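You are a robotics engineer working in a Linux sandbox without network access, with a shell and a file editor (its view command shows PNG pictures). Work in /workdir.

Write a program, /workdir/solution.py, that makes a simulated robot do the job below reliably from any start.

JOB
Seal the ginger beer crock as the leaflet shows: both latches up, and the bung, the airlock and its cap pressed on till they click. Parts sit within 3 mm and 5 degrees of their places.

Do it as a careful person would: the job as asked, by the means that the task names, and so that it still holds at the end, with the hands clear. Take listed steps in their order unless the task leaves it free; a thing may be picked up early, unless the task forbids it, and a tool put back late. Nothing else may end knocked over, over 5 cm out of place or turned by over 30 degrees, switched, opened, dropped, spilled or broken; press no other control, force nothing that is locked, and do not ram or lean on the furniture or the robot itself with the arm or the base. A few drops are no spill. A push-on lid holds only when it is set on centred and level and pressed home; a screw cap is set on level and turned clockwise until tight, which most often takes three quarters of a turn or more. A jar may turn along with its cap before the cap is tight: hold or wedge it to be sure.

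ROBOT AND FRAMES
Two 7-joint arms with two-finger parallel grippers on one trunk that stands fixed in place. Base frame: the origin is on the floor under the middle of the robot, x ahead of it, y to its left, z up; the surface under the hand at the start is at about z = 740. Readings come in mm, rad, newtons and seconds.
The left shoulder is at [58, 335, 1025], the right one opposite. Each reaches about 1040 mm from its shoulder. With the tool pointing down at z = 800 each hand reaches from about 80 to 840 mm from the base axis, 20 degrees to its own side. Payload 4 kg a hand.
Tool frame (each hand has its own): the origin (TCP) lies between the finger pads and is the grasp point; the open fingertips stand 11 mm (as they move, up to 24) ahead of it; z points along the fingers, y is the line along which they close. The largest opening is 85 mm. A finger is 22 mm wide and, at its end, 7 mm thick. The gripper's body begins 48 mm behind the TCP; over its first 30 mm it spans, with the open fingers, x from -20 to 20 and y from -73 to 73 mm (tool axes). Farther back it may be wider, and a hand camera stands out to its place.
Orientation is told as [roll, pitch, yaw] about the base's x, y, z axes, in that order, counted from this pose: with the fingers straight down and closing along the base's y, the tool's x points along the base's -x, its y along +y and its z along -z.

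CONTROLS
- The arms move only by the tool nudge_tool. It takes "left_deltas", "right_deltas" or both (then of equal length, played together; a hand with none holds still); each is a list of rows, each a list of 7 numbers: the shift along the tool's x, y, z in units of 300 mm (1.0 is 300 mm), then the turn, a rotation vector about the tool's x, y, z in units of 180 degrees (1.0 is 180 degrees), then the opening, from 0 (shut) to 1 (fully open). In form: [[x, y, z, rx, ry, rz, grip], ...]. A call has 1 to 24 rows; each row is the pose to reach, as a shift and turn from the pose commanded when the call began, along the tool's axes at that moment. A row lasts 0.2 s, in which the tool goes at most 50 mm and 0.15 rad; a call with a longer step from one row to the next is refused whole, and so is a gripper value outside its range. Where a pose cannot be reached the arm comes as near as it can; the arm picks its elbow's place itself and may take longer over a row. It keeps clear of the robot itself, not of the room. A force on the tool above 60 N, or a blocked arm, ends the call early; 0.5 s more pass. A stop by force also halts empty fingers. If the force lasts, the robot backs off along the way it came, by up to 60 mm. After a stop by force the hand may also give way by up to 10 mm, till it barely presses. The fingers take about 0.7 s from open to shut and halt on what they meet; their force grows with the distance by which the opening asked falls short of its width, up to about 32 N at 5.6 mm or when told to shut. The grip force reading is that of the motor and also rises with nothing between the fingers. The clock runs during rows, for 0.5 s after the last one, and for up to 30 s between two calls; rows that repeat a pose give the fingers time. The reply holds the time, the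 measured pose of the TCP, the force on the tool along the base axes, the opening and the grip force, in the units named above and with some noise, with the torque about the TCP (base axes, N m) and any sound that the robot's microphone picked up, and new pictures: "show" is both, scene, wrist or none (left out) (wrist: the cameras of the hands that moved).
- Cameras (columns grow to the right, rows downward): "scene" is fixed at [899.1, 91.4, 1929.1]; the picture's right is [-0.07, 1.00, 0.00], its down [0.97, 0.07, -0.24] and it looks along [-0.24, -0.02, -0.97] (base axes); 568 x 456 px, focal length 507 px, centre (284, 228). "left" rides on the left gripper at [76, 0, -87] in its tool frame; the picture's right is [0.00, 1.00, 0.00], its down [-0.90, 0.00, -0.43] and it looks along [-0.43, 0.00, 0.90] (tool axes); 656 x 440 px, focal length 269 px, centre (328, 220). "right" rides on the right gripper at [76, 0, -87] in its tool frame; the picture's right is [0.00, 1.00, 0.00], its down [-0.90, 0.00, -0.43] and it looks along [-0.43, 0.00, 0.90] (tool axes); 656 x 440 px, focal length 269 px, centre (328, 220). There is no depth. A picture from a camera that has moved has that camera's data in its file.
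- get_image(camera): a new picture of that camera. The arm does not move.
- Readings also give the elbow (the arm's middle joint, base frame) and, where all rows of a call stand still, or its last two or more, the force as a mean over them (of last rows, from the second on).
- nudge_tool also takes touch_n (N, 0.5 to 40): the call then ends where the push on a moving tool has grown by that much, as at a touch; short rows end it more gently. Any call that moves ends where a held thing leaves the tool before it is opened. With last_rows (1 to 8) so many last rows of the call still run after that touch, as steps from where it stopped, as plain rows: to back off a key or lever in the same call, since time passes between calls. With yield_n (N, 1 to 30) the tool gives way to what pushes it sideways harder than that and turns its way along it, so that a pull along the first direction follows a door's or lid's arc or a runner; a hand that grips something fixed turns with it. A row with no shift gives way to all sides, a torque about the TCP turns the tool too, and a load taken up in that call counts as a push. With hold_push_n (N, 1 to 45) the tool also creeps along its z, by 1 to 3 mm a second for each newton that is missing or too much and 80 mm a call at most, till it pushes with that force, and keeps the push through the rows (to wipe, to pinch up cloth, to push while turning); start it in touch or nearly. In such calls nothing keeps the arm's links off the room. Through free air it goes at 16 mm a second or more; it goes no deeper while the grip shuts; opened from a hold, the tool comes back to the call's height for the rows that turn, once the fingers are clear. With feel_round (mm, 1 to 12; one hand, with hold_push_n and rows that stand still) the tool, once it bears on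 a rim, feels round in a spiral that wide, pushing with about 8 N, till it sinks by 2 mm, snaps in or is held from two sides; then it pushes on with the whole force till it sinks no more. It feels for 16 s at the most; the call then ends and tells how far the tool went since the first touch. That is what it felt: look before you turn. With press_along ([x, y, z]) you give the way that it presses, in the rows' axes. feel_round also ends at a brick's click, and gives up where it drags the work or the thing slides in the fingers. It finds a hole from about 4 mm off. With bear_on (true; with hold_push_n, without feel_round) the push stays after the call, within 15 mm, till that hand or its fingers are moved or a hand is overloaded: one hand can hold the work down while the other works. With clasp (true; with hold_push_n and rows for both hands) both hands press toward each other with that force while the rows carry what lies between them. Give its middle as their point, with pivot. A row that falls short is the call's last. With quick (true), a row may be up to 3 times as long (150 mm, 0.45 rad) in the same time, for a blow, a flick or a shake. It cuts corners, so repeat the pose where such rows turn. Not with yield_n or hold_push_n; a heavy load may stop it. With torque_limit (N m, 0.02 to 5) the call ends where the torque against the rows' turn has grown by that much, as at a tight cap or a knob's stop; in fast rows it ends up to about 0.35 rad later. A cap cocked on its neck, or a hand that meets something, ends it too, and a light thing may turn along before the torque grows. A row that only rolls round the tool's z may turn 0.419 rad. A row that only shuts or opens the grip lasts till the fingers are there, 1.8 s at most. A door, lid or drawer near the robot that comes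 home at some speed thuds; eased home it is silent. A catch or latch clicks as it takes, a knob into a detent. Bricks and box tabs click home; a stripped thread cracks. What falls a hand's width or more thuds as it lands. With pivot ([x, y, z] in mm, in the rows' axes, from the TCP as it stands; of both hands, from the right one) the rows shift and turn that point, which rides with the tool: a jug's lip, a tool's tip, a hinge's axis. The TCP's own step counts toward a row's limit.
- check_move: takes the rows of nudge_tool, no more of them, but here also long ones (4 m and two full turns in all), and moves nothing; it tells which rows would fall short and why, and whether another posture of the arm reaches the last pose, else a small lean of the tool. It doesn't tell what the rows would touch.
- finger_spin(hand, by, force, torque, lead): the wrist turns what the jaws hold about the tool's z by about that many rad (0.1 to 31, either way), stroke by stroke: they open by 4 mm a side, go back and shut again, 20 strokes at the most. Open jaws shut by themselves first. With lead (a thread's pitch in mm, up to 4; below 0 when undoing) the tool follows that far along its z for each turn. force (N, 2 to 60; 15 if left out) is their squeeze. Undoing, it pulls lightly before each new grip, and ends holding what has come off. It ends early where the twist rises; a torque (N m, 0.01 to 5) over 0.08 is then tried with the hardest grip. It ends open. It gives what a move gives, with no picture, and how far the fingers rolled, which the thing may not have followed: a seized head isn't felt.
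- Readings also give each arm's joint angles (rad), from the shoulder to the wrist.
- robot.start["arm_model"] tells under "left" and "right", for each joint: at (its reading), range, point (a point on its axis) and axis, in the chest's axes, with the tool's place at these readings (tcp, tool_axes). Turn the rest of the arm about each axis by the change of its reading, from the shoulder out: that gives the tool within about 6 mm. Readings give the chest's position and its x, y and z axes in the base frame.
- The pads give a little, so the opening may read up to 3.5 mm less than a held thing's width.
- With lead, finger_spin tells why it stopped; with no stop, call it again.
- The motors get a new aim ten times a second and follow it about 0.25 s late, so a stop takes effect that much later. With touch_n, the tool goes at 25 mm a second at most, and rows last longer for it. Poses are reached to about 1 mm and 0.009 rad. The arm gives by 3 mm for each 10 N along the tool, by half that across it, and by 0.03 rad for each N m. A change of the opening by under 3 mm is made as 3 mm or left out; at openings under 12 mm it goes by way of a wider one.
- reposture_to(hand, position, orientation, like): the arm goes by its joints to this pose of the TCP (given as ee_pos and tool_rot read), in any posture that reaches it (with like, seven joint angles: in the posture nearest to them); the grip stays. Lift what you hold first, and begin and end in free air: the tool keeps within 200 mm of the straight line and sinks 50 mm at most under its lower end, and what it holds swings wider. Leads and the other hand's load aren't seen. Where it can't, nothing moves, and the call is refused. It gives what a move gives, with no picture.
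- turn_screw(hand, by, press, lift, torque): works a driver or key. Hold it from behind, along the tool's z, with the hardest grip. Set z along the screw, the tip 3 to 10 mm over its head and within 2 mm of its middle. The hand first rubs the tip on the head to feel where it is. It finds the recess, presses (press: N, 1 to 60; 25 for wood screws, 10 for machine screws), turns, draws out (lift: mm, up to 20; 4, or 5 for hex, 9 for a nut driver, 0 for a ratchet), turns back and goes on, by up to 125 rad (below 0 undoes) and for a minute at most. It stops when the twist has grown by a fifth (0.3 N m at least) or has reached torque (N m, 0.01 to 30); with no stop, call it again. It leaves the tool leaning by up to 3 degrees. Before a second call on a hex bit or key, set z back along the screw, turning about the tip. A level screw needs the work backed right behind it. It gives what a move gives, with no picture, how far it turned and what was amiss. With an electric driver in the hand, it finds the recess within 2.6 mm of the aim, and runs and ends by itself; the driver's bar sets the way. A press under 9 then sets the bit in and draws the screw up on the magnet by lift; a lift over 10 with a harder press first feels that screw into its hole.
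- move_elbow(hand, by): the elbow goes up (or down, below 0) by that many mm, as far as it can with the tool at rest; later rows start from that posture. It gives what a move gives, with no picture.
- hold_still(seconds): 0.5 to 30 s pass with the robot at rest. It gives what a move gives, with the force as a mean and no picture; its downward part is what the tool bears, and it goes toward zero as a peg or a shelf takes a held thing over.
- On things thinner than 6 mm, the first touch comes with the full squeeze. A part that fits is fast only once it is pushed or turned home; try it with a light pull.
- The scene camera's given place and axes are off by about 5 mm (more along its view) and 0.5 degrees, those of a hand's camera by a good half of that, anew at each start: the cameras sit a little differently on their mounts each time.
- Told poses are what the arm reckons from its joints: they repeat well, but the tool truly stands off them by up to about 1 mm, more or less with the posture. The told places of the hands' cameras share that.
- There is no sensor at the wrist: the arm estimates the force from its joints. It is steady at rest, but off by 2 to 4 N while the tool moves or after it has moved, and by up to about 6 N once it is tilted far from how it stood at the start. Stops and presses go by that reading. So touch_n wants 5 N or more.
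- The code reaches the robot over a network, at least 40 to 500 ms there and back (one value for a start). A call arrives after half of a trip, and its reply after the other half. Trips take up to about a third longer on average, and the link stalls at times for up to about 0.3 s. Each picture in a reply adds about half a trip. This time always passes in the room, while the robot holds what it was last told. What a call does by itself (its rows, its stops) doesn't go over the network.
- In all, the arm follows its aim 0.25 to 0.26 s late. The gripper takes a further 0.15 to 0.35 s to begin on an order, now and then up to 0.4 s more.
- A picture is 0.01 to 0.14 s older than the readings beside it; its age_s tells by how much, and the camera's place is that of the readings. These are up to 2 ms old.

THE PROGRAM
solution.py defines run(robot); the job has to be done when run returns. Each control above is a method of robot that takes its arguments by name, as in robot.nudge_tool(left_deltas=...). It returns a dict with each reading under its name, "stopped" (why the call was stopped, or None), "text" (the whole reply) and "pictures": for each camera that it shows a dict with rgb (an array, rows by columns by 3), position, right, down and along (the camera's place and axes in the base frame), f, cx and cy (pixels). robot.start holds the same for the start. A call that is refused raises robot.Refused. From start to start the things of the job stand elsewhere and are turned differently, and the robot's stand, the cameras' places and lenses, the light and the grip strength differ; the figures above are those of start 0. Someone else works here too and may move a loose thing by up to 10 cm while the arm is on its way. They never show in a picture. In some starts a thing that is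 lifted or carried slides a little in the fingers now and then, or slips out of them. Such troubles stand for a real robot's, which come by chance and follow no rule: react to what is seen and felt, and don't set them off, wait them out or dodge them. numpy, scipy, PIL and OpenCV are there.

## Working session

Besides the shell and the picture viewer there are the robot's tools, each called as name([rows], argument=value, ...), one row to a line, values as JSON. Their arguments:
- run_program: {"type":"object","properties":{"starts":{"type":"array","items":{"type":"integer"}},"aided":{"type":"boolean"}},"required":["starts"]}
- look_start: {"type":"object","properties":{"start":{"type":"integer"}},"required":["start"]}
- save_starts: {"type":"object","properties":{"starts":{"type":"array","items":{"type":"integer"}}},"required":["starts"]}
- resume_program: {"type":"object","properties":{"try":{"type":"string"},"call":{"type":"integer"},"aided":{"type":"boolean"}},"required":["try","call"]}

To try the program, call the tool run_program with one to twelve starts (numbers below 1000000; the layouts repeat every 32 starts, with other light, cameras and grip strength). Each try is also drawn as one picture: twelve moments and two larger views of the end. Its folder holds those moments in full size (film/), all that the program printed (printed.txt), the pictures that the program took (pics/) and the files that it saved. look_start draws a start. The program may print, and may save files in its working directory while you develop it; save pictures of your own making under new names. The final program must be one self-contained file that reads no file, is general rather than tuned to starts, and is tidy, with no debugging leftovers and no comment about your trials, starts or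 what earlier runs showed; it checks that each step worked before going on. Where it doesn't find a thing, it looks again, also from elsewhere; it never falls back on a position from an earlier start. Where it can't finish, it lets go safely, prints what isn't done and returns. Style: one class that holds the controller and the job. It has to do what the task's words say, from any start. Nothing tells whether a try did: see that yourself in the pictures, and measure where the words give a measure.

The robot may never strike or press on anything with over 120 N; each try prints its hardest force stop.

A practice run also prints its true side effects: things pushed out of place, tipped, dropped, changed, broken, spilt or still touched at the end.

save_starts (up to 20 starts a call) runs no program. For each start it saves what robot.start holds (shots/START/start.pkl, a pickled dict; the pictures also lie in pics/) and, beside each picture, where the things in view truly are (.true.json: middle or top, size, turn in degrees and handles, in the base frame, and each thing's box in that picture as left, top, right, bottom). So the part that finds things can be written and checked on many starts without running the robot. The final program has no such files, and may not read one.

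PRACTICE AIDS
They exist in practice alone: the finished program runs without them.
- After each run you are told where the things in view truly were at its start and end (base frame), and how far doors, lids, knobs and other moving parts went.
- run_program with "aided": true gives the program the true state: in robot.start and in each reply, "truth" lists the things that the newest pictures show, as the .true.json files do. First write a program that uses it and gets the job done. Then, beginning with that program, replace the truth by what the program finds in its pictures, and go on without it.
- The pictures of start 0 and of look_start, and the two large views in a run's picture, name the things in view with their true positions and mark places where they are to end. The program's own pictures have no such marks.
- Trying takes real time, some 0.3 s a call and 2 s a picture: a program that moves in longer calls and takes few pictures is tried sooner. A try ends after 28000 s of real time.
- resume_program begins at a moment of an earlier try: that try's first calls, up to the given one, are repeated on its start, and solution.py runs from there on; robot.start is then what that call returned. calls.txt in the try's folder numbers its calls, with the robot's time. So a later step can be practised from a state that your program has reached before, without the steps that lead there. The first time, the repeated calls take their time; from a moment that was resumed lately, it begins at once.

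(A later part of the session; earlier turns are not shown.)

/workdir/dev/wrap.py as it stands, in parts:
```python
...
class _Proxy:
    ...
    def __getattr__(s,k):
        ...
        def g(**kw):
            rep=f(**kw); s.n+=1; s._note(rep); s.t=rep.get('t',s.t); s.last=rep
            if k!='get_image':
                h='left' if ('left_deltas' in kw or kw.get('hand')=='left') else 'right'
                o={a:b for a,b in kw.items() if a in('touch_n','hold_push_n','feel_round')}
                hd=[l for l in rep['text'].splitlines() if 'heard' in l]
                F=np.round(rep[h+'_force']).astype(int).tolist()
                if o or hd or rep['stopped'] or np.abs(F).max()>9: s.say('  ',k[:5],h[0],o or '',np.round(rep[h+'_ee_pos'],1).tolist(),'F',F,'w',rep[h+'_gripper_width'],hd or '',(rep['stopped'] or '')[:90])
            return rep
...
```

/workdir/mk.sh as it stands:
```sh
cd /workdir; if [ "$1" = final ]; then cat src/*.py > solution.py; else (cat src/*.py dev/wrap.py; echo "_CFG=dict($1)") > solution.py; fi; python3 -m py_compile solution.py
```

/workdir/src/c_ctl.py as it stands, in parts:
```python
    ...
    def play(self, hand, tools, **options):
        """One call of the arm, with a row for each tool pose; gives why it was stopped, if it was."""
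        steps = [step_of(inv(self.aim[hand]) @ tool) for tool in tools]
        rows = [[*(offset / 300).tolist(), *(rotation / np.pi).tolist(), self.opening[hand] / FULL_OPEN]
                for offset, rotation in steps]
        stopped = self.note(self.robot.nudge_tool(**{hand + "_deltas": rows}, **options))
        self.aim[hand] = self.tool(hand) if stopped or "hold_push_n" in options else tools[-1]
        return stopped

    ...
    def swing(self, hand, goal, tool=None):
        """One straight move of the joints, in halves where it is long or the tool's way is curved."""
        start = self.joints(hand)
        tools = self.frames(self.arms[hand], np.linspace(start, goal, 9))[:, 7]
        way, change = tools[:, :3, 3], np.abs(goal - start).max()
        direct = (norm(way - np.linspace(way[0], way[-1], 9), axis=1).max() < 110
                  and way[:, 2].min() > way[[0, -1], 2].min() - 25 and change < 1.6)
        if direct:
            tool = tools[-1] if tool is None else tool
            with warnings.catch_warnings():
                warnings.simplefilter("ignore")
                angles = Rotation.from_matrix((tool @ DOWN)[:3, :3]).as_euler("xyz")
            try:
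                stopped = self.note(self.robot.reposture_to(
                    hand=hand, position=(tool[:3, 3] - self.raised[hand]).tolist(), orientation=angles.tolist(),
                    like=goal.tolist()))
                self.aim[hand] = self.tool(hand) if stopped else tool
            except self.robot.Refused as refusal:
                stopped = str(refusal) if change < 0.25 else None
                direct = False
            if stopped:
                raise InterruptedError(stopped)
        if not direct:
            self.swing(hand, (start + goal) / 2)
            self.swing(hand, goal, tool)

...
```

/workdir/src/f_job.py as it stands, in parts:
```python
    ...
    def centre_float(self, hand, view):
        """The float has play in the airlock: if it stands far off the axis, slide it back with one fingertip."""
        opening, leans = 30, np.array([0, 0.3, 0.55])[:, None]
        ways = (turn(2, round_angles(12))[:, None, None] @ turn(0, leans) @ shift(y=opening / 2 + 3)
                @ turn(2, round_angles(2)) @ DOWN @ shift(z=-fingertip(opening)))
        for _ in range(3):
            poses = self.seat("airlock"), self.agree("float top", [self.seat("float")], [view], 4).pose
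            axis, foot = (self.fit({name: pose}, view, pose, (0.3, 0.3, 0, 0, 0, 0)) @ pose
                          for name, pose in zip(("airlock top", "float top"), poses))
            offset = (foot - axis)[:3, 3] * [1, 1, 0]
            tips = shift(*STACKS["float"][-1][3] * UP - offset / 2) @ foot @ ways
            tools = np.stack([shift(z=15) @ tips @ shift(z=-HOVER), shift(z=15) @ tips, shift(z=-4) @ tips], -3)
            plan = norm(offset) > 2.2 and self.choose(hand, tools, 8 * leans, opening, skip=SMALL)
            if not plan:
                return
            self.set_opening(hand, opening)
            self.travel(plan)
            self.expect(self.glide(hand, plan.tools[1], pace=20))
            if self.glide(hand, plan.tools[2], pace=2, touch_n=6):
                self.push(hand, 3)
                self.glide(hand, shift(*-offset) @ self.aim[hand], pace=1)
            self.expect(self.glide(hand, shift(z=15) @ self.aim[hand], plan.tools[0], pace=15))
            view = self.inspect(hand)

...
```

run_program(starts=[200,201,202,203,204,205,206,207,208,209,210,211], aided=false)

```text
start 200: the program ran to its end; ended at 394 s after 239 calls; force stops 0; side effects: none; picture: runs/046_start200/film.png
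truly, at the start (base frame, mm): stoneware crock middle [583.0, -132.0, 799.0], turned 82.0 degrees; sealing ring middle [737.0, -508.0, 756.0], turned -82.0 degrees; crock lid middle [637.0, 222.0, 757.0], turned 169.0 degrees; airlock float middle [721.0, -299.0, 787.0], turned -102.0 degrees; rubber bung middle [672.0, -289.0, 783.0], turned -102.0 degrees; airlock middle [773.0, -137.0, 757.0], turned -67.0 degrees; airlock cap middle [765.0, -308.0, 776.0], turned -102.0 degrees; left crock latch middle [566.0, -256.0, 821.0], turned to 100.0 degrees (shut 0.0, open 100.0); right crock latch middle [600.0, -9.0, 821.0], turned to 100.0 degrees (shut 0.0, open 100.0); wooden parts block middle [746.0, -304.0, 754.0], turned -102.0 degrees
truly, at the end (base frame, mm): stoneware crock middle [585.0, -133.0, 799.0], turned 82.0 degrees; sealing ring middle [584.0, -133.0, 848.0], turned -34.0 degrees; crock lid middle [585.0, -132.0, 869.0], turned 107.0 degrees; airlock middle [585.0, -132.0, 914.0], turned -170.0 degrees; airlock cap middle [586.0, -132.0, 946.0], turned -87.0 degrees; left crock latch middle [572.0, -220.0, 859.0], turned to -0.0 degrees (shut 0.0, open 100.0); right crock latch middle [597.0, -45.0, 859.0], turned to -0.0 degrees (shut 0.0, open 100.0)
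truly, parts that move: left crock latch turns from 0 (shut) to 100 (open) degrees: 100 at the start, -0 to 100 on the way, -0 at the end; right crock latch turns from 0 (shut) to 100 (open) degrees: 100 at the start, -0 to 100 on the way, -0 at the end
The crock is sealed.

start 201: the program ran to its end; ended at 420 s after 221 calls; force stops 0; side effects: none; picture: runs/046_start201/film.png
truly, at the start (base frame, mm): stoneware crock middle [659.0, 140.0, 799.0], turned 101.0 degrees; sealing ring middle [792.0, -237.0, 756.0], turned -99.0 degrees; crock lid middle [681.0, 459.0, 757.0], turned 71.0 degrees; airlock float middle [571.0, -43.0, 787.0], turned -89.0 degrees; rubber bung middle [521.0, -44.0, 783.0], turned -89.0 degrees; airlock middle [501.0, -164.0, 757.0], turned 137.0 degrees; airlock cap middle [616.0, -42.0, 776.0], turned -89.0 degrees; right crock latch middle [635.0, 262.0, 821.0], turned to 100.0 degrees (shut 0.0, open 100.0); wooden parts block middle [596.0, -43.0, 754.0], turned -89.0 degrees; left crock latch middle [684.0, 18.0, 821.0], turned to 100.0 degrees (shut 0.0, open 100.0)
truly, at the end (base frame, mm): stoneware crock middle [660.0, 139.0, 799.0], turned 100.0 degrees; sealing ring middle [658.0, 139.0, 848.0], turned -56.0 degrees; crock lid middle [659.0, 138.0, 869.0], turned 24.0 degrees; rubber bung middle [659.0, 138.0, 886.0], turned -58.0 degrees; airlock middle [659.0, 138.0, 914.0], turned -90.0 degrees; airlock cap middle [659.0, 138.0, 946.0], turned -74.0 degrees; right crock latch middle [644.0, 226.0, 859.0], turned to -0.0 degrees (shut 0.0, open 100.0)
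truly, parts that move: right crock latch turns from 0 (shut) to 100 (open) degrees: 100 at the start, -0 to 100 on the way, -0 at the end; left crock latch turns from 0 (shut) to 100 (open) degrees: 100 at the start, -0 to 100 on the way, -0 at the end
The crock is sealed.

start 202: the program ran to its end; ended at 351 s after 215 calls; force stops 0; side effects: none; picture: runs/046_start202/film.png
truly, at the start (base frame, mm): stoneware crock middle [598.0, -37.0, 799.0], turned -15.0 degrees; sealing ring middle [558.0, -514.0, 756.0], turned -117.0 degrees; crock lid middle [592.0, 270.0, 757.0], turned -138.0 degrees; airlock float middle [628.0, -269.0, 787.0], turned -128.0 degrees; rubber bung middle [589.0, -238.0, 783.0], turned -128.0 degrees; airlock middle [707.0, -331.0, 783.0], turned -128.0 degrees; airlock cap middle [664.0, -297.0, 776.0], turned -128.0 degrees; left crock latch middle [478.0, -4.0, 821.0], turned to 100.0 degrees (shut 0.0, open 100.0); wooden parts block middle [648.0, -285.0, 754.0], turned -128.0 degrees; right crock latch middle [718.0, -71.0, 821.0], turned to 100.0 degrees (shut 0.0, open 100.0); wooden cross rest middle [558.0, -514.0, 746.0], turned -117.0 degrees
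truly, at the end (base frame, mm): stoneware crock middle [598.0, -37.0, 799.0], turned -16.0 degrees; sealing ring middle [598.0, -36.0, 848.0], turned -56.0 degrees; crock lid middle [600.0, -38.0, 869.0], turned 161.0 degrees; airlock middle [600.0, -38.0, 914.0], turned -106.0 degrees; airlock cap middle [600.0, -38.0, 946.0], turned -98.0 degrees; left crock latch middle [513.0, -14.0, 859.0], turned to -0.0 degrees (shut 0.0, open 100.0)
truly, parts that move: left crock latch turns from 0 (shut) to 100 (open) degrees: 100 at the start, -0 to 100 on the way, -0 at the end; right crock latch turns from 0 (shut) to 100 (open) degrees: 100 at the start, 0 to 100 on the way, -0 at the end
The crock is sealed.

start 203: the program ran to its end; ended at 340 s after 222 calls; force stops 0; side effects: none; picture: runs/046_start203/film.png
truly, at the start (base frame, mm): stoneware crock middle [672.0, -64.0, 799.0], turned -80.0 degrees; sealing ring middle [751.0, -508.0, 756.0], turned -100.0 degrees; crock lid middle [624.0, 179.0, 757.0], turned -119.0 degrees; airlock float middle [824.0, -312.0, 787.0], turned -75.0 degrees; rubber bung middle [776.0, -325.0, 783.0], turned -75.0 degrees; airlock middle [648.0, -242.0, 757.0], turned -33.0 degrees; airlock cap middle [868.0, -301.0, 776.0], turned -75.0 degrees; left crock latch middle [651.0, 58.0, 821.0], turned to 100.0 degrees (shut 0.0, open 100.0); right crock latch middle [694.0, -187.0, 821.0], turned to 100.0 degrees (shut 0.0, open 100.0)
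truly, at the end (base frame, mm): stoneware crock middle [674.0, -65.0, 799.0], turned -80.0 degrees; sealing ring middle [674.0, -65.0, 848.0], turned -63.0 degrees; crock lid middle [674.0, -65.0, 869.0], turned -134.0 degrees; airlock middle [674.0, -65.0, 914.0], turned 134.0 degrees; airlock cap middle [674.0, -65.0, 946.0], turned -45.0 degrees; right crock latch middle [690.0, -152.0, 859.0], turned to -0.0 degrees (shut 0.0, open 100.0)
truly, parts that move: left crock latch turns from 0 (shut) to 100 (open) degrees: 100 at the start, -0 to 100 on the way, -0 at the end; right crock latch turns from 0 (shut) to 100 (open) degrees: 100 at the start, -0 to 100 on the way, -0 at the end
The crock is sealed.

start 204: the program ran to its end; ended at 416 s after 242 calls; force stops 0; side effects: none; picture: runs/046_start204/film.png
truly, at the start (base frame, mm): stoneware crock middle [654.0, -21.0, 799.0], turned -74.0 degrees; sealing ring middle [851.0, -359.0, 756.0], turned -97.0 degrees; crock lid middle [674.0, 320.0, 757.0], turned -8.0 degrees; airlock float middle [625.0, -207.0, 787.0], turned -85.0 degrees; rubber bung middle [575.0, -211.0, 783.0], turned -85.0 degrees; airlock middle [805.0, 111.0, 757.0], turned -103.0 degrees; airlock cap middle [670.0, -203.0, 776.0], turned -85.0 degrees; left crock latch middle [619.0, 99.0, 821.0], turned to 100.0 degrees (shut 0.0, open 100.0); right crock latch middle [688.0, -141.0, 821.0], turned to 100.0 degrees (shut 0.0, open 100.0); wooden parts block middle [650.0, -205.0, 754.0], turned -85.0 degrees
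truly, at the end (base frame, mm): stoneware crock middle [654.0, -21.0, 799.0], turned -74.0 degrees; sealing ring middle [654.0, -22.0, 848.0], turned -54.0 degrees; crock lid middle [656.0, -21.0, 869.0], turned -67.0 degrees; airlock float middle [655.0, -19.0, 925.0], turned -71.0 degrees; rubber bung middle [656.0, -21.0, 886.0], turned -63.0 degrees; airlock middle [656.0, -21.0, 914.0], turned 57.0 degrees; airlock cap middle [656.0, -21.0, 946.0], turned -70.0 degrees; left crock latch middle [630.0, 64.0, 859.0], turned to -0.0 degrees (shut 0.0, open 100.0)
truly, parts that move: left crock latch turns from 0 (shut) to 100 (open) degrees: 100 at the start, -0 to 100 on the way, -0 at the end; right crock latch turns from 0 (shut) to 100 (open) degrees: 100 at the start, 0 to 100 on the way, -0 at the end
The crock is sealed.

start 205: the program ran to its end; ended at 409 s after 218 calls; force stops 0; side effects: none; picture: runs/046_start205/film.png
truly, at the start (base frame, mm): stoneware crock middle [570.0, 39.0, 799.0], turned -92.0 degrees; sealing ring middle [767.0, -346.0, 756.0], turned -94.0 degrees; crock lid middle [580.0, 283.0, 757.0], turned -106.0 degrees; airlock float middle [646.0, -146.0, 787.0], turned -75.0 degrees; rubber bung middle [598.0, -159.0, 783.0], turned -75.0 degrees; airlock middle [761.0, -12.0, 757.0], turned 170.0 degrees; airlock cap middle [690.0, -135.0, 776.0], turned -75.0 degrees; right crock latch middle [565.0, -85.0, 821.0], turned to 100.0 degrees (shut 0.0, open 100.0); wooden parts block middle [671.0, -140.0, 754.0], turned -75.0 degrees; left crock latch middle [575.0, 164.0, 821.0], turned to 100.0 degrees (shut 0.0, open 100.0); wooden cross rest middle [767.0, -346.0, 746.0], turned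 -94.0 degrees
truly, at the end (base frame, mm): stoneware crock middle [571.0, 38.0, 799.0], turned -91.0 degrees; sealing ring middle [570.0, 39.0, 848.0], turned -65.0 degrees; crock lid middle [572.0, 38.0, 869.0], turned -149.0 degrees; airlock middle [572.0, 38.0, 914.0], turned -59.0 degrees; airlock cap middle [572.0, 38.0, 946.0], turned -60.0 degrees; left crock latch middle [572.0, 127.0, 859.0], turned to -0.0 degrees (shut 0.0, open 100.0); right crock latch middle [570.0, -51.0, 859.0], turned to -0.0 degrees (shut 0.0, open 100.0)
truly, parts that move: right crock latch turns from 0 (shut) to 100 (open) degrees: 100 at the start, -0 to 100 on the way, -0 at the end; left crock latch turns from 0 (shut) to 100 (open) degrees: 100 at the start, -0 to 100 on the way, -0 at the end
The crock is sealed.

start 206: the program ran to its end; ended at 301 s after 203 calls; force stops 0; side effects: none; picture: runs/046_start206/film.png
truly, at the start (base frame, mm): stoneware crock middle [656.0, -119.0, 799.0], turned -102.0 degrees; sealing ring middle [846.0, -484.0, 756.0], turned -83.0 degrees; crock lid middle [612.0, 119.0, 757.0], turned 174.0 degrees; airlock float middle [768.0, -316.0, 787.0], turned -93.0 degrees; rubber bung middle [718.0, -313.0, 783.0], turned -93.0 degrees; airlock middle [572.0, -293.0, 757.0], turned -42.0 degrees; airlock cap middle [813.0, -319.0, 776.0], turned -93.0 degrees; left crock latch middle [682.0, 2.0, 821.0], turned to 100.0 degrees (shut 0.0, open 100.0); right crock latch middle [629.0, -241.0, 821.0], turned to 100.0 degrees (shut 0.0, open 100.0)
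truly, at the end (base frame, mm): stoneware crock middle [656.0, -120.0, 799.0], turned -102.0 degrees; crock lid middle [656.0, -119.0, 869.0], turned 139.0 degrees; airlock float middle [656.0, -119.0, 925.0], turned -79.0 degrees; rubber bung middle [657.0, -119.0, 886.0], turned -78.0 degrees; airlock middle [657.0, -119.0, 914.0], turned 121.0 degrees; airlock cap middle [657.0, -119.0, 946.0], turned -78.0 degrees; right crock latch middle [637.0, -206.0, 859.0], turned to -0.0 degrees (shut 0.0, open 100.0)
truly, parts that move: left crock latch turns from 0 (shut) to 100 (open) degrees: 100 at the start, -0 to 100 on the way, -0 at the end; right crock latch turns from 0 (shut) to 100 (open) degrees: 100 at the start, -0 to 100 on the way, -0 at the end
The crock is sealed.

start 207: the program ran to its end; ended at 495 s after 282 calls; force stops 0; side effects: none; picture: runs/046_start207/film.png
truly, at the start (base frame, mm): stoneware crock middle [511.0, -134.0, 799.0], turned 150.0 degrees; sealing ring middle [613.0, -493.0, 756.0], turned -98.0 degrees; crock lid middle [489.0, 158.0, 757.0], turned -175.0 degrees; airlock float middle [560.0, -325.0, 787.0], turned -81.0 degrees; rubber bung middle [511.0, -333.0, 783.0], turned -81.0 degrees; airlock middle [681.0, -173.0, 757.0], turned -176.0 degrees; airlock cap middle [605.0, -318.0, 776.0], turned -81.0 degrees; right crock latch middle [403.0, -72.0, 821.0], turned to 100.0 degrees (shut 0.0, open 100.0); left crock latch middle [619.0, -197.0, 821.0], turned to 100.0 degrees (shut 0.0, open 100.0); wooden parts block middle [585.0, -321.0, 754.0], turned -81.0 degrees; wooden cross rest middle [613.0, -493.0, 746.0], turned -98.0 degrees; leaflet middle [894.0, -78.0, 873.0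], turned -90.0 degrees
truly, at the end (base frame, mm): stoneware crock middle [514.0, -136.0, 799.0], turned 150.0 degrees; sealing ring middle [514.0, -136.0, 848.0], turned -80.0 degrees; crock lid middle [514.0, -136.0, 869.0], turned 140.0 degrees; airlock float middle [516.0, -135.0, 925.0], turned -48.0 degrees; rubber bung middle [514.0, -136.0, 886.0], turned -56.0 degrees; airlock middle [514.0, -136.0, 914.0], turned 106.0 degrees; airlock cap middle [515.0, -136.0, 946.0], turned -66.0 degrees; right crock latch middle [437.0, -91.0, 859.0], turned to -0.0 degrees (shut 0.0, open 100.0); left crock latch middle [591.0, -181.0, 859.0], turned to -0.0 degrees (shut 0.0, open 100.0); wooden parts block middle [585.0, -321.0, 754.0], turned -81.0 degrees
truly, parts that move: right crock latch turns from 0 (shut) to 100 (open) degrees: 100 at the start, -0 to 100 on the way, -0 at the end; left crock latch turns from 0 (shut) to 100 (open) degrees: 100 at the start, -0 to 100 on the way, -0 at the end
ring: stopped (right hand): the held thing left the tool; the commanded pose is now the measured one
The crock is sealed.

start 208: the program ran to its end; ended at 438 s after 222 calls; force stops 0; side effects: none; picture: runs/046_start208/film.png
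truly, at the start (base frame, mm): stoneware crock middle [675.0, -19.0, 799.0], turned 109.0 degrees; sealing ring middle [838.0, -443.0, 756.0], turned -84.0 degrees; crock lid middle [639.0, 241.0, 757.0], turned 9.0 degrees; airlock float middle [630.0, -280.0, 787.0], turned -94.0 degrees; rubber bung middle [580.0, -277.0, 783.0], turned -94.0 degrees; airlock middle [588.0, -196.0, 757.0], turned -1.0 degrees; airlock cap middle [674.0, -284.0, 776.0], turned -94.0 degrees; right crock latch middle [634.0, 98.0, 821.0], turned to 100.0 degrees (shut 0.0, open 100.0); wooden parts block middle [654.0, -282.0, 754.0], turned -94.0 degrees; left crock latch middle [716.0, -137.0, 821.0], turned to 100.0 degrees (shut 0.0, open 100.0)
truly, at the end (base frame, mm): stoneware crock middle [677.0, -20.0, 799.0], turned 109.0 degrees; sealing ring middle [677.0, -21.0, 848.0], turned -56.0 degrees; crock lid middle [677.0, -19.0, 869.0], turned -21.0 degrees; airlock middle [677.0, -19.0, 914.0], turned -135.0 degrees; airlock cap middle [678.0, -19.0, 946.0], turned -65.0 degrees
truly, parts that move: right crock latch turns from 0 (shut) to 100 (open) degrees: 100 at the start, -0 to 100 on the way, -0 at the end; left crock latch turns from 0 (shut) to 100 (open) degrees: 100 at the start, 0 to 100 on the way, -0 at the end
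The crock is sealed.

start 209: the program ran to its end; ended at 400 s after 259 calls; force stops 0; side effects: none; picture: runs/046_start209/film.png
truly, at the start (base frame, mm): stoneware crock middle [629.0, -55.0, 799.0], turned 8.0 degrees; sealing ring middle [576.0, -516.0, 756.0], turned -83.0 degrees; crock lid middle [623.0, 211.0, 757.0], turned 115.0 degrees; airlock float middle [514.0, -271.0, 787.0], turned -109.0 degrees; rubber bung middle [467.0, -254.0, 783.0], turned -109.0 degrees; airlock middle [753.0, -326.0, 757.0], turned -38.0 degrees; airlock cap middle [557.0, -285.0, 776.0], turned -109.0 degrees; left crock latch middle [505.0, -73.0, 821.0], turned to 100.0 degrees (shut 0.0, open 100.0); wooden parts block middle [538.0, -279.0, 754.0], turned -109.0 degrees; right crock latch middle [752.0, -37.0, 821.0], turned to 100.0 degrees (shut 0.0, open 100.0); wooden cross rest middle [576.0, -516.0, 746.0], turned -83.0 degrees
truly, at the end (base frame, mm): stoneware crock middle [629.0, -55.0, 799.0], turned 8.0 degrees; sealing ring middle [628.0, -54.0, 848.0], turned -20.0 degrees; crock lid middle [629.0, -54.0, 869.0], turned 89.0 degrees; airlock float middle [629.0, -55.0, 925.0], turned -142.0 degrees; rubber bung middle [629.0, -54.0, 886.0], turned -94.0 degrees; airlock middle [629.0, -54.0, 914.0], turned -164.0 degrees; airlock cap middle [630.0, -54.0, 946.0], turned -94.0 degrees; left crock latch middle [541.0, -68.0, 859.0], turned to -0.0 degrees (shut 0.0, open 100.0); wooden parts block middle [538.0, -279.0, 754.0], turned -109.0 degrees
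truly, parts that move: left crock latch turns from 0 (shut) to 100 (open) degrees: 100 at the start, -0 to 100 on the way, -0 at the end; right crock latch turns from 0 (shut) to 100 (open) degrees: 100 at the start, -0 to 100 on the way, -0 at the end
lid: the fingers missed the lid
The crock is sealed.

start 210: the program ran to its end; ended at 371 s after 219 calls; force stops 0; side effects: none; picture: runs/046_start210/film.png
truly, at the start (base frame, mm): stoneware crock middle [684.0, -71.0, 799.0], turned -59.0 degrees; sealing ring middle [718.0, -429.0, 756.0], turned -96.0 degrees; crock lid middle [767.0, 208.0, 757.0], turned -128.0 degrees; airlock float middle [739.0, -272.0, 787.0], turned -89.0 degrees; rubber bung middle [689.0, -273.0, 783.0], turned -89.0 degrees; airlock middle [508.0, -270.0, 757.0], turned 111.0 degrees; airlock cap middle [784.0, -270.0, 776.0], turned -89.0 degrees; left crock latch middle [621.0, 36.0, 821.0], turned to 100.0 degrees (shut 0.0, open 100.0); right crock latch middle [748.0, -178.0, 821.0], turned to 100.0 degrees (shut 0.0, open 100.0); wooden parts block middle [764.0, -271.0, 754.0], turned -89.0 degrees
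truly, at the end (base frame, mm): stoneware crock middle [686.0, -74.0, 799.0], turned -60.0 degrees; sealing ring middle [686.0, -73.0, 848.0], turned -68.0 degrees; crock lid middle [688.0, -74.0, 869.0], turned -158.0 degrees; rubber bung middle [688.0, -74.0, 886.0], turned -73.0 degrees; airlock middle [688.0, -73.0, 914.0], turned -105.0 degrees; airlock cap middle [688.0, -73.0, 946.0], turned -74.0 degrees
truly, parts that move: left crock latch turns from 0 (shut) to 100 (open) degrees: 100 at the start, -0 to 100 on the way, -0 at the end; right crock latch turns from 0 (shut) to 100 (open) degrees: 100 at the start, -0 to 100 on the way, -0 at the end
The crock is sealed.

start 211: the program ran to its end; ended at 335 s after 222 calls; force stops 0; side effects: none; picture: runs/046_start211/film.png
truly, at the start (base frame, mm): stoneware crock middle [536.0, -15.0, 799.0], turned 134.0 degrees; sealing ring middle [592.0, -474.0, 756.0], turned -90.0 degrees; crock lid middle [618.0, 286.0, 757.0], turned -51.0 degrees; airlock float middle [582.0, -228.0, 787.0], turned -93.0 degrees; rubber bung middle [532.0, -226.0, 783.0], turned -93.0 degrees; airlock middle [716.0, -119.0, 757.0], turned -68.0 degrees; airlock cap middle [627.0, -230.0, 776.0], turned -93.0 degrees; right crock latch middle [451.0, 76.0, 821.0], turned to 100.0 degrees (shut 0.0, open 100.0); wooden parts block middle [607.0, -229.0, 754.0], turned -93.0 degrees; left crock latch middle [622.0, -105.0, 821.0], turned to 100.0 degrees (shut 0.0, open 100.0); wooden cross rest middle [592.0, -474.0, 746.0], turned -90.0 degrees
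truly, at the end (base frame, mm): stoneware crock middle [539.0, -18.0, 799.0], turned 133.0 degrees; sealing ring middle [540.0, -17.0, 848.0], turned -46.0 degrees; crock lid middle [541.0, -17.0, 869.0], turned -97.0 degrees; airlock middle [541.0, -16.0, 914.0], turned -120.0 degrees; airlock cap middle [541.0, -16.0, 946.0], turned -63.0 degrees; right crock latch middle [479.0, 47.0, 859.0], turned to -0.0 degrees (shut 0.0, open 100.0); left crock latch middle [600.0, -82.0, 859.0], turned to -0.0 degrees (shut 0.0, open 100.0); wooden parts block middle [607.0, -230.0, 754.0], turned -93.0 degrees
truly, parts that move: right crock latch turns from 0 (shut) to 100 (open) degrees: 100 at the start, -0 to 100 on the way, -0 at the end; left crock latch turns from 0 (shut) to 100 (open) degrees: 100 at the start, -0 to 100 on the way, -0 at the end
The crock is sealed.
```

```bash
cd /workdir && ls runs/046_start209/pics | grep png | sed -n '18,40p' | tr '\n' ' '; grep -n "" runs/046_start209/calls.txt | sed -n '45,80p' | cut -d: -f2 | tr '\n' ';' | sed 's/nudge_tool/n/g;s/get_image/IMG/g;s/reposture_to/r/g'
```

```text
044_right.png 047_right.png 050_right.png 053_right.png 057_right.png 063_right.png 068_left.png 070_left.png 072_left.png 075_left.png 077_left.png 079_left.png 083_left.png 085_left.png 094_left.png 097_right.png 100_scene.png 104_left.png 106_left.png 111_left.png 114_left.png 117_left.png 121_left.png 45 82.8 s n;46 82.9 s IMG;47 84.4 s n;48 85.6 s n;49 86.9 s n;50 88.9 s n;51 89.0 s IMG;52 90.7 s n;53 93.9 s r;54 96.3 s r;55 96.3 s IMG;56 98.4 s n;57 98.5 s IMG;58 100.5 s n;59 100.6 s IMG;60 102.0 s n;61 102.1 s IMG;62 104.3 s n;63 104.4 s IMG;64 106.4 s n;65 106.5 s IMG;66 114.0 s n;67 116.2 s r;68 116.2 s IMG;69 117.5 s n;70 117.6 s IMG;71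 118.5 s n;72 120.7 s n;73 122.6 s n;74 124.4 s n;75 125.5 s n;76 129.0 s r;77 129.1 s IMG;78 131.7 s r;79 134.2 s r;80 134.2 s IMG;
```

View /workdir/runs/046_start209/film.png

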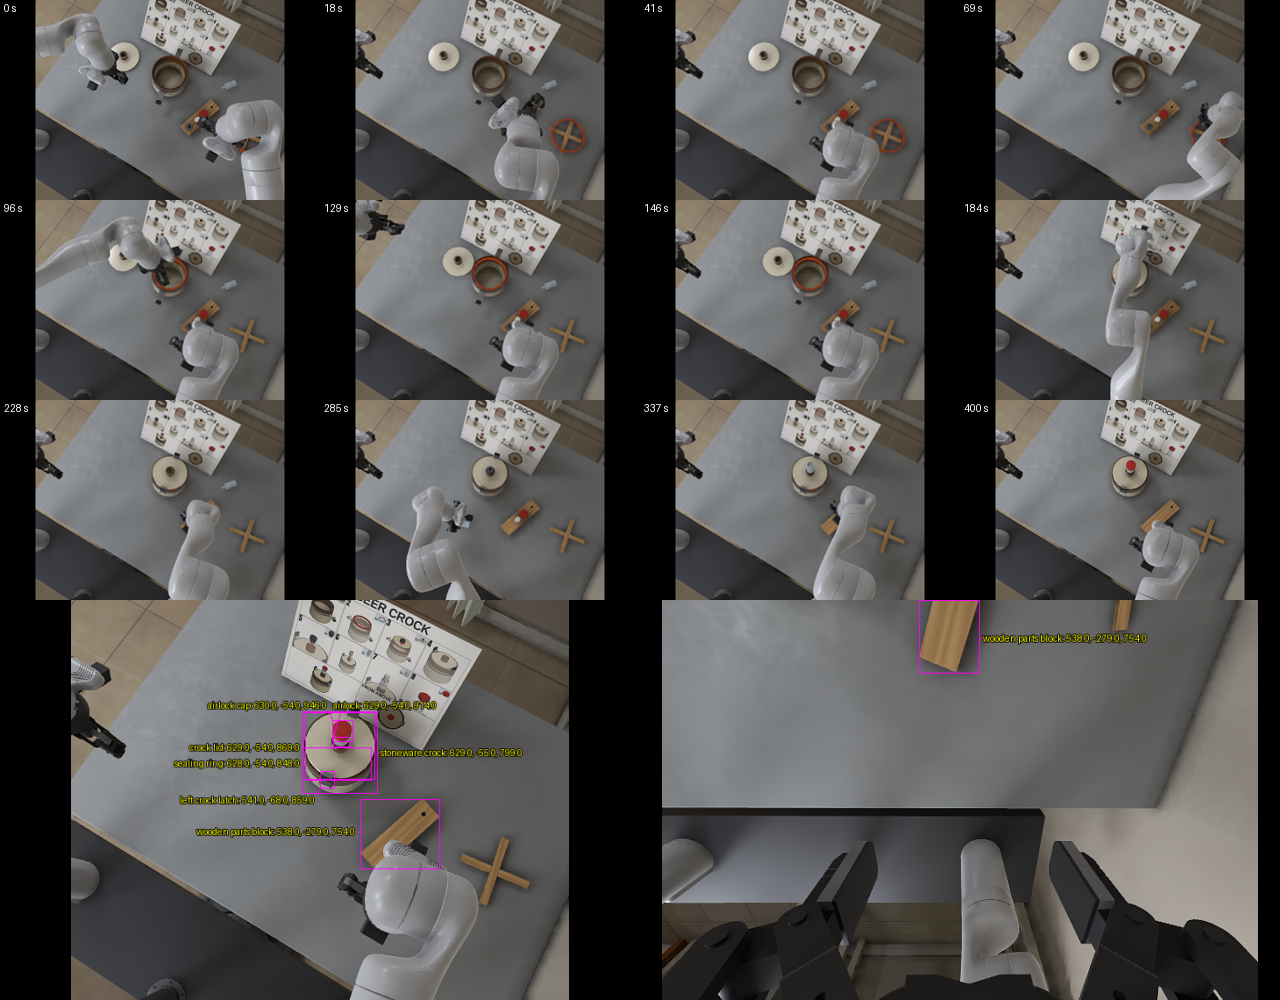

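```bash
cd /workdir && python3 - <<'E'
import cv2,numpy as np
d='runs/046_start209/pics/'
ims=[cv2.imread(d+n) for n in ('083_left.png','085_left.png')]
cv2.imwrite('m.png',np.hstack(ims))
E
cat runs/046_start209/pics/085_left.json | head -c 600
```

```text
{"position": [656.2, 174.6, 935.3], "right": [-0.7074, -0.7068, 0.0005], "down": [-0.6804, 0.6814, 0.2699], "along": [-0.1911, 0.1906, -0.9629], "f": 268.6, "cx": 328.0, "cy": 220.0, "age_s": 0.047}
```

View /workdir/m.png

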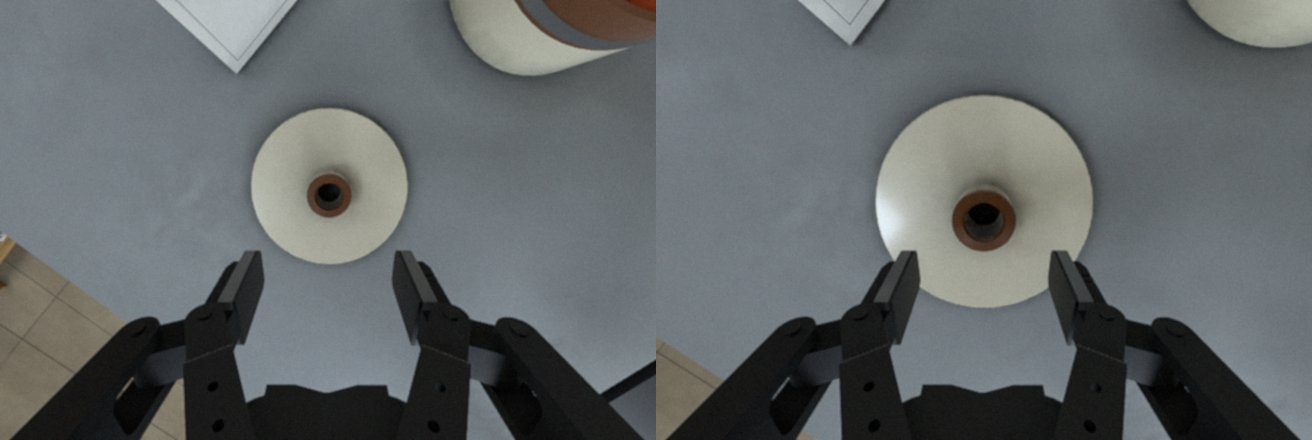

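```bash
cd /workdir && cat > t56.py <<'E'
# float confirm crops of unaided tries
import cv2,numpy as np,glob,json,sys
ims=[]
for d in sorted(glob.glob('runs/'+sys.argv[1])):
    P=sorted(p for p in glob.glob(d+'/pics/*.png') if 'scene' not in p)
    for p in P[-8:-7]:
        im=cv2.imread(p); c=im[150:330,238:418]
        c=cv2.resize(c,(260,260),interpolation=cv2.INTER_CUBIC); cv2.putText(c,d[14:]+' '+p.split('/')[-1][:3],(4,16),0,.55,(0,255,255),2); ims.append(c)
while len(ims)%4: ims.append(ims[0]*0)
cv2.imwrite('m.png',np.vstack([np.hstack(ims[i:i+4]) for i in range(0,len(ims),4)]))
E
python3 t56.py '046_*'
```

```text
(no output)
```

View /workdir/m.png

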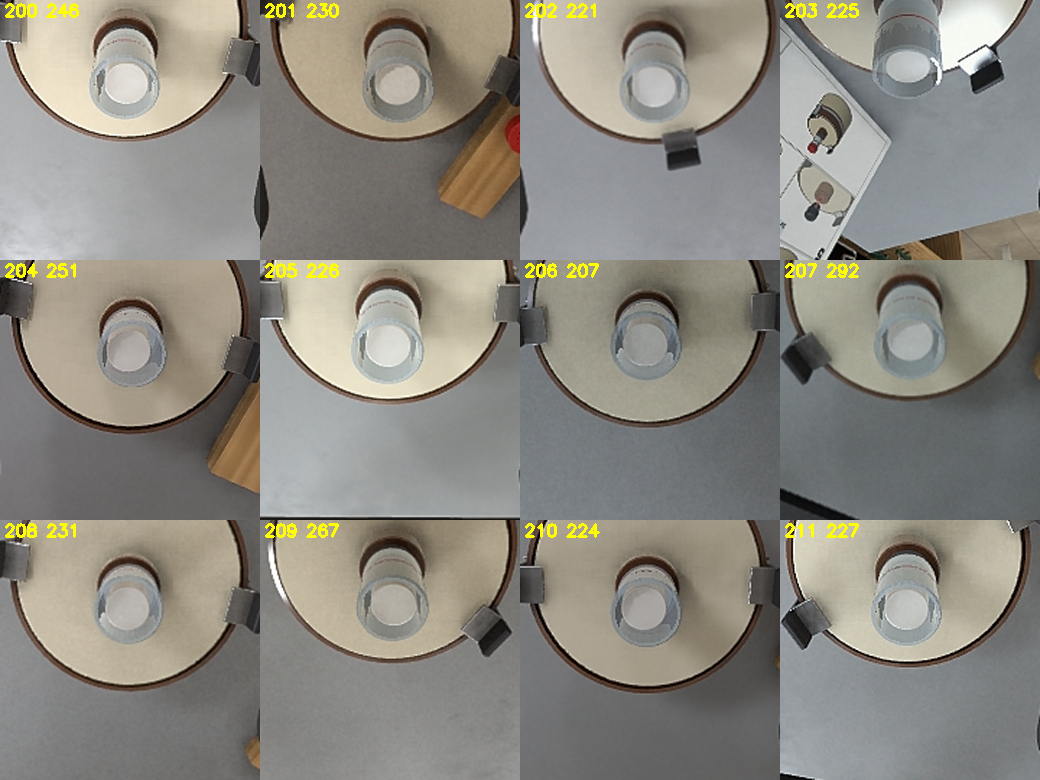

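```bash
cd /workdir && tail -62 runs/046_start204/calls.txt | tr '\n' ';' | sed 's/nudge_tool/n/g;s/get_image/IMG/g;s/reposture_to/r/g;s/ s / /g'; echo; ls runs/046_start204/pics | grep png | tail -16 | tr '\n' ' '; python3 - <<'E'
import cv2,numpy as np,glob
P=sorted(glob.glob('/workdir/runs/046_start204/pics/*.png'))[-11:-5]
ims=[]
for p in P:
    im=cv2.imread(p); c=cv2.resize(im[120:330,238:418],None,fx=1.3,fy=1.3,interpolation=cv2.INTER_CUBIC); cv2.putText(c,p.split('/')[-1][:3],(4,16),0,.55,(0,255,255),2); ims.append(c)
cv2.imwrite('/workdir/m.png',np.hstack(ims))
E
```

```text
181 319.9 n;182 322.2 n;183 324.6 n;184 327.3 n;185 328.9 n;186 330.5 n;187 332.2 n;188 332.4 IMG;189 334.8 n;190 338.4 r;191 342.1 r;192 344.6 r;193 344.9 IMG;194 346.4 n;195 346.7 IMG;196 347.8 n;197 350.2 n;198 351.7 n;199 351.9 IMG;200 353.8 n;201 355.4 n;202 355.6 IMG;203 358.3 r;204 360.4 r;205 360.6 IMG;206 362.0 n;207 363.1 n;208 363.4 IMG;209 364.8 n;210 367.6 n;211 367.8 IMG;212 369.6 n;213 371.3 n;214 373.3 n;215 373.5 IMG;216 375.8 n;217 378.8 r;218 379.1 IMG;219 380.6 n;220 380.8 IMG;221 381.9 n;222 384.3 n;223 386.5 n;224 386.7 IMG;225 388.6 n;226 390.1 n;227 390.3 IMG;228 393.4 r;229 394.8 r;230 395.0 IMG;231 396.4 n;232 397.7 n;233 397.9 IMG;234 399.4 n;235 402.2 n;236 404.6 n;237 407.4 n;238 409.0 n;239 410.7 n;240 412.4 n;241 412.6 IMG;242 416.2 r;
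222_left.png 228_right.png 230_right.png 234_right.png 237_right.png 241_right.png 244_right.png 247_right.png 251_right.png 255_right.png 257_right.png 261_right.png 264_right.png 267_right.png 270_right.png 279_right.png 
```

View /workdir/m.png

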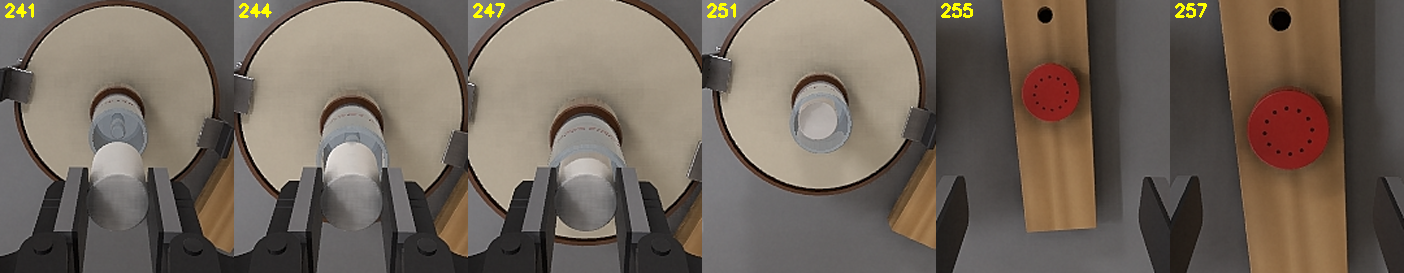

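```bash
cd /workdir && sed -i 's/norm(offset) > 2.2/norm(offset) > 1.6/' src/f_job.py && python3 - <<'E'
import glob,re,collections
C=collections.Counter(); n=0
for d in sorted(glob.glob('runs/*')):
    try: P=open(d+'/printed.txt').read(); S=open(d+'/solution.py').read()
    except Exception: continue
    if int(d[5:8])<15 or 'resume' in S[-1500:].split('_CFG=dict')[-1] and '_CFG=dict(' in S or 'drop=' in S.split('_CFG=dict')[-1][:200]: continue
    if 'CRASH' in P: continue
    n+=1
    sl=[l.split(':')[0] for l in P.splitlines() if 'left the tool' in l or 'slipped' in l]
    for x in sl: C[x]+=1
    if sl or 'sealed' not in P: print(d[5:],sl,P.strip().splitlines()[-1][:60] if P.strip() else '')
print(n,C)
E
```

```text
015_start10 [] t 379.6 calls 198 pics 62 seated 2
015_start19 [] t 265.6 calls 161 pics 44 seated 0
015_start2 [] t 256.0 calls 139 pics 56 seated 0
015_start6 [] t 277.8 calls 164 pics 44 seated 0
016_start19 [] (0, -60, 0) {} [0.2 0.3 0.3] [ 4. -1. -2.]
017_start10 [] t 505.9 calls 253 pics 81 seated 4
017_start19 [] t 369.5 calls 220 pics 75 seated 2
017_start2 [] t 395.7 calls 221 pics 73 seated 2
017_start6 [] t 374.8 calls 213 pics 72 seated 2
018_start10 [] t 497.4 calls 256 pics 86 seated 4
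018_start13 ['ring'] t 519.6 calls 283 pics 94 seated 4
018_start14 [] t 413.7 calls 245 pics 80 seated 4
018_start19 [] t 422.6 calls 263 pics 86 seated 4
018_start2 [] t 513.7 calls 272 pics 92 seated 3
018_start6 [] t 287.4 calls 177 pics 59 seated 3
018_start7 [] t 410.2 calls 246 pics 80 seated 4
018_start9 [] t 438.2 calls 268 pics 86 seated 4
019_start3 ['airlock', 'airlock'] The crock is sealed.
020_start12 ['lid', 'lid'] The crock is sealed.
020_start15 [] Not done: cap.
020_start23 ['lid'] The crock is sealed.
020_start26 ['ring'] Not done: lid, first latch, second latch, bung, airlock, flo
033_start76 [] Not done: ring, lid, first latch, second latch, bung, airloc
033_start81 ['ring'] Not done: ring, lid, first latch, second latch, bung, airloc
036_start67 ['ring'] The crock is sealed.
039_start96 [] [489.4, 235.8, 1154.5] [-0.002, 0.0, 0.0] 3.0
046_start207 ['ring'] The crock is sealed.
88 Counter({'ring': 5, 'lid': 3, 'airlock': 2})
```

```bash
cd /workdir && sh mk.sh final && awk 'length>120' solution.py | wc -l; cp solution.py /tmp/final_a.py
```

```text
0
```

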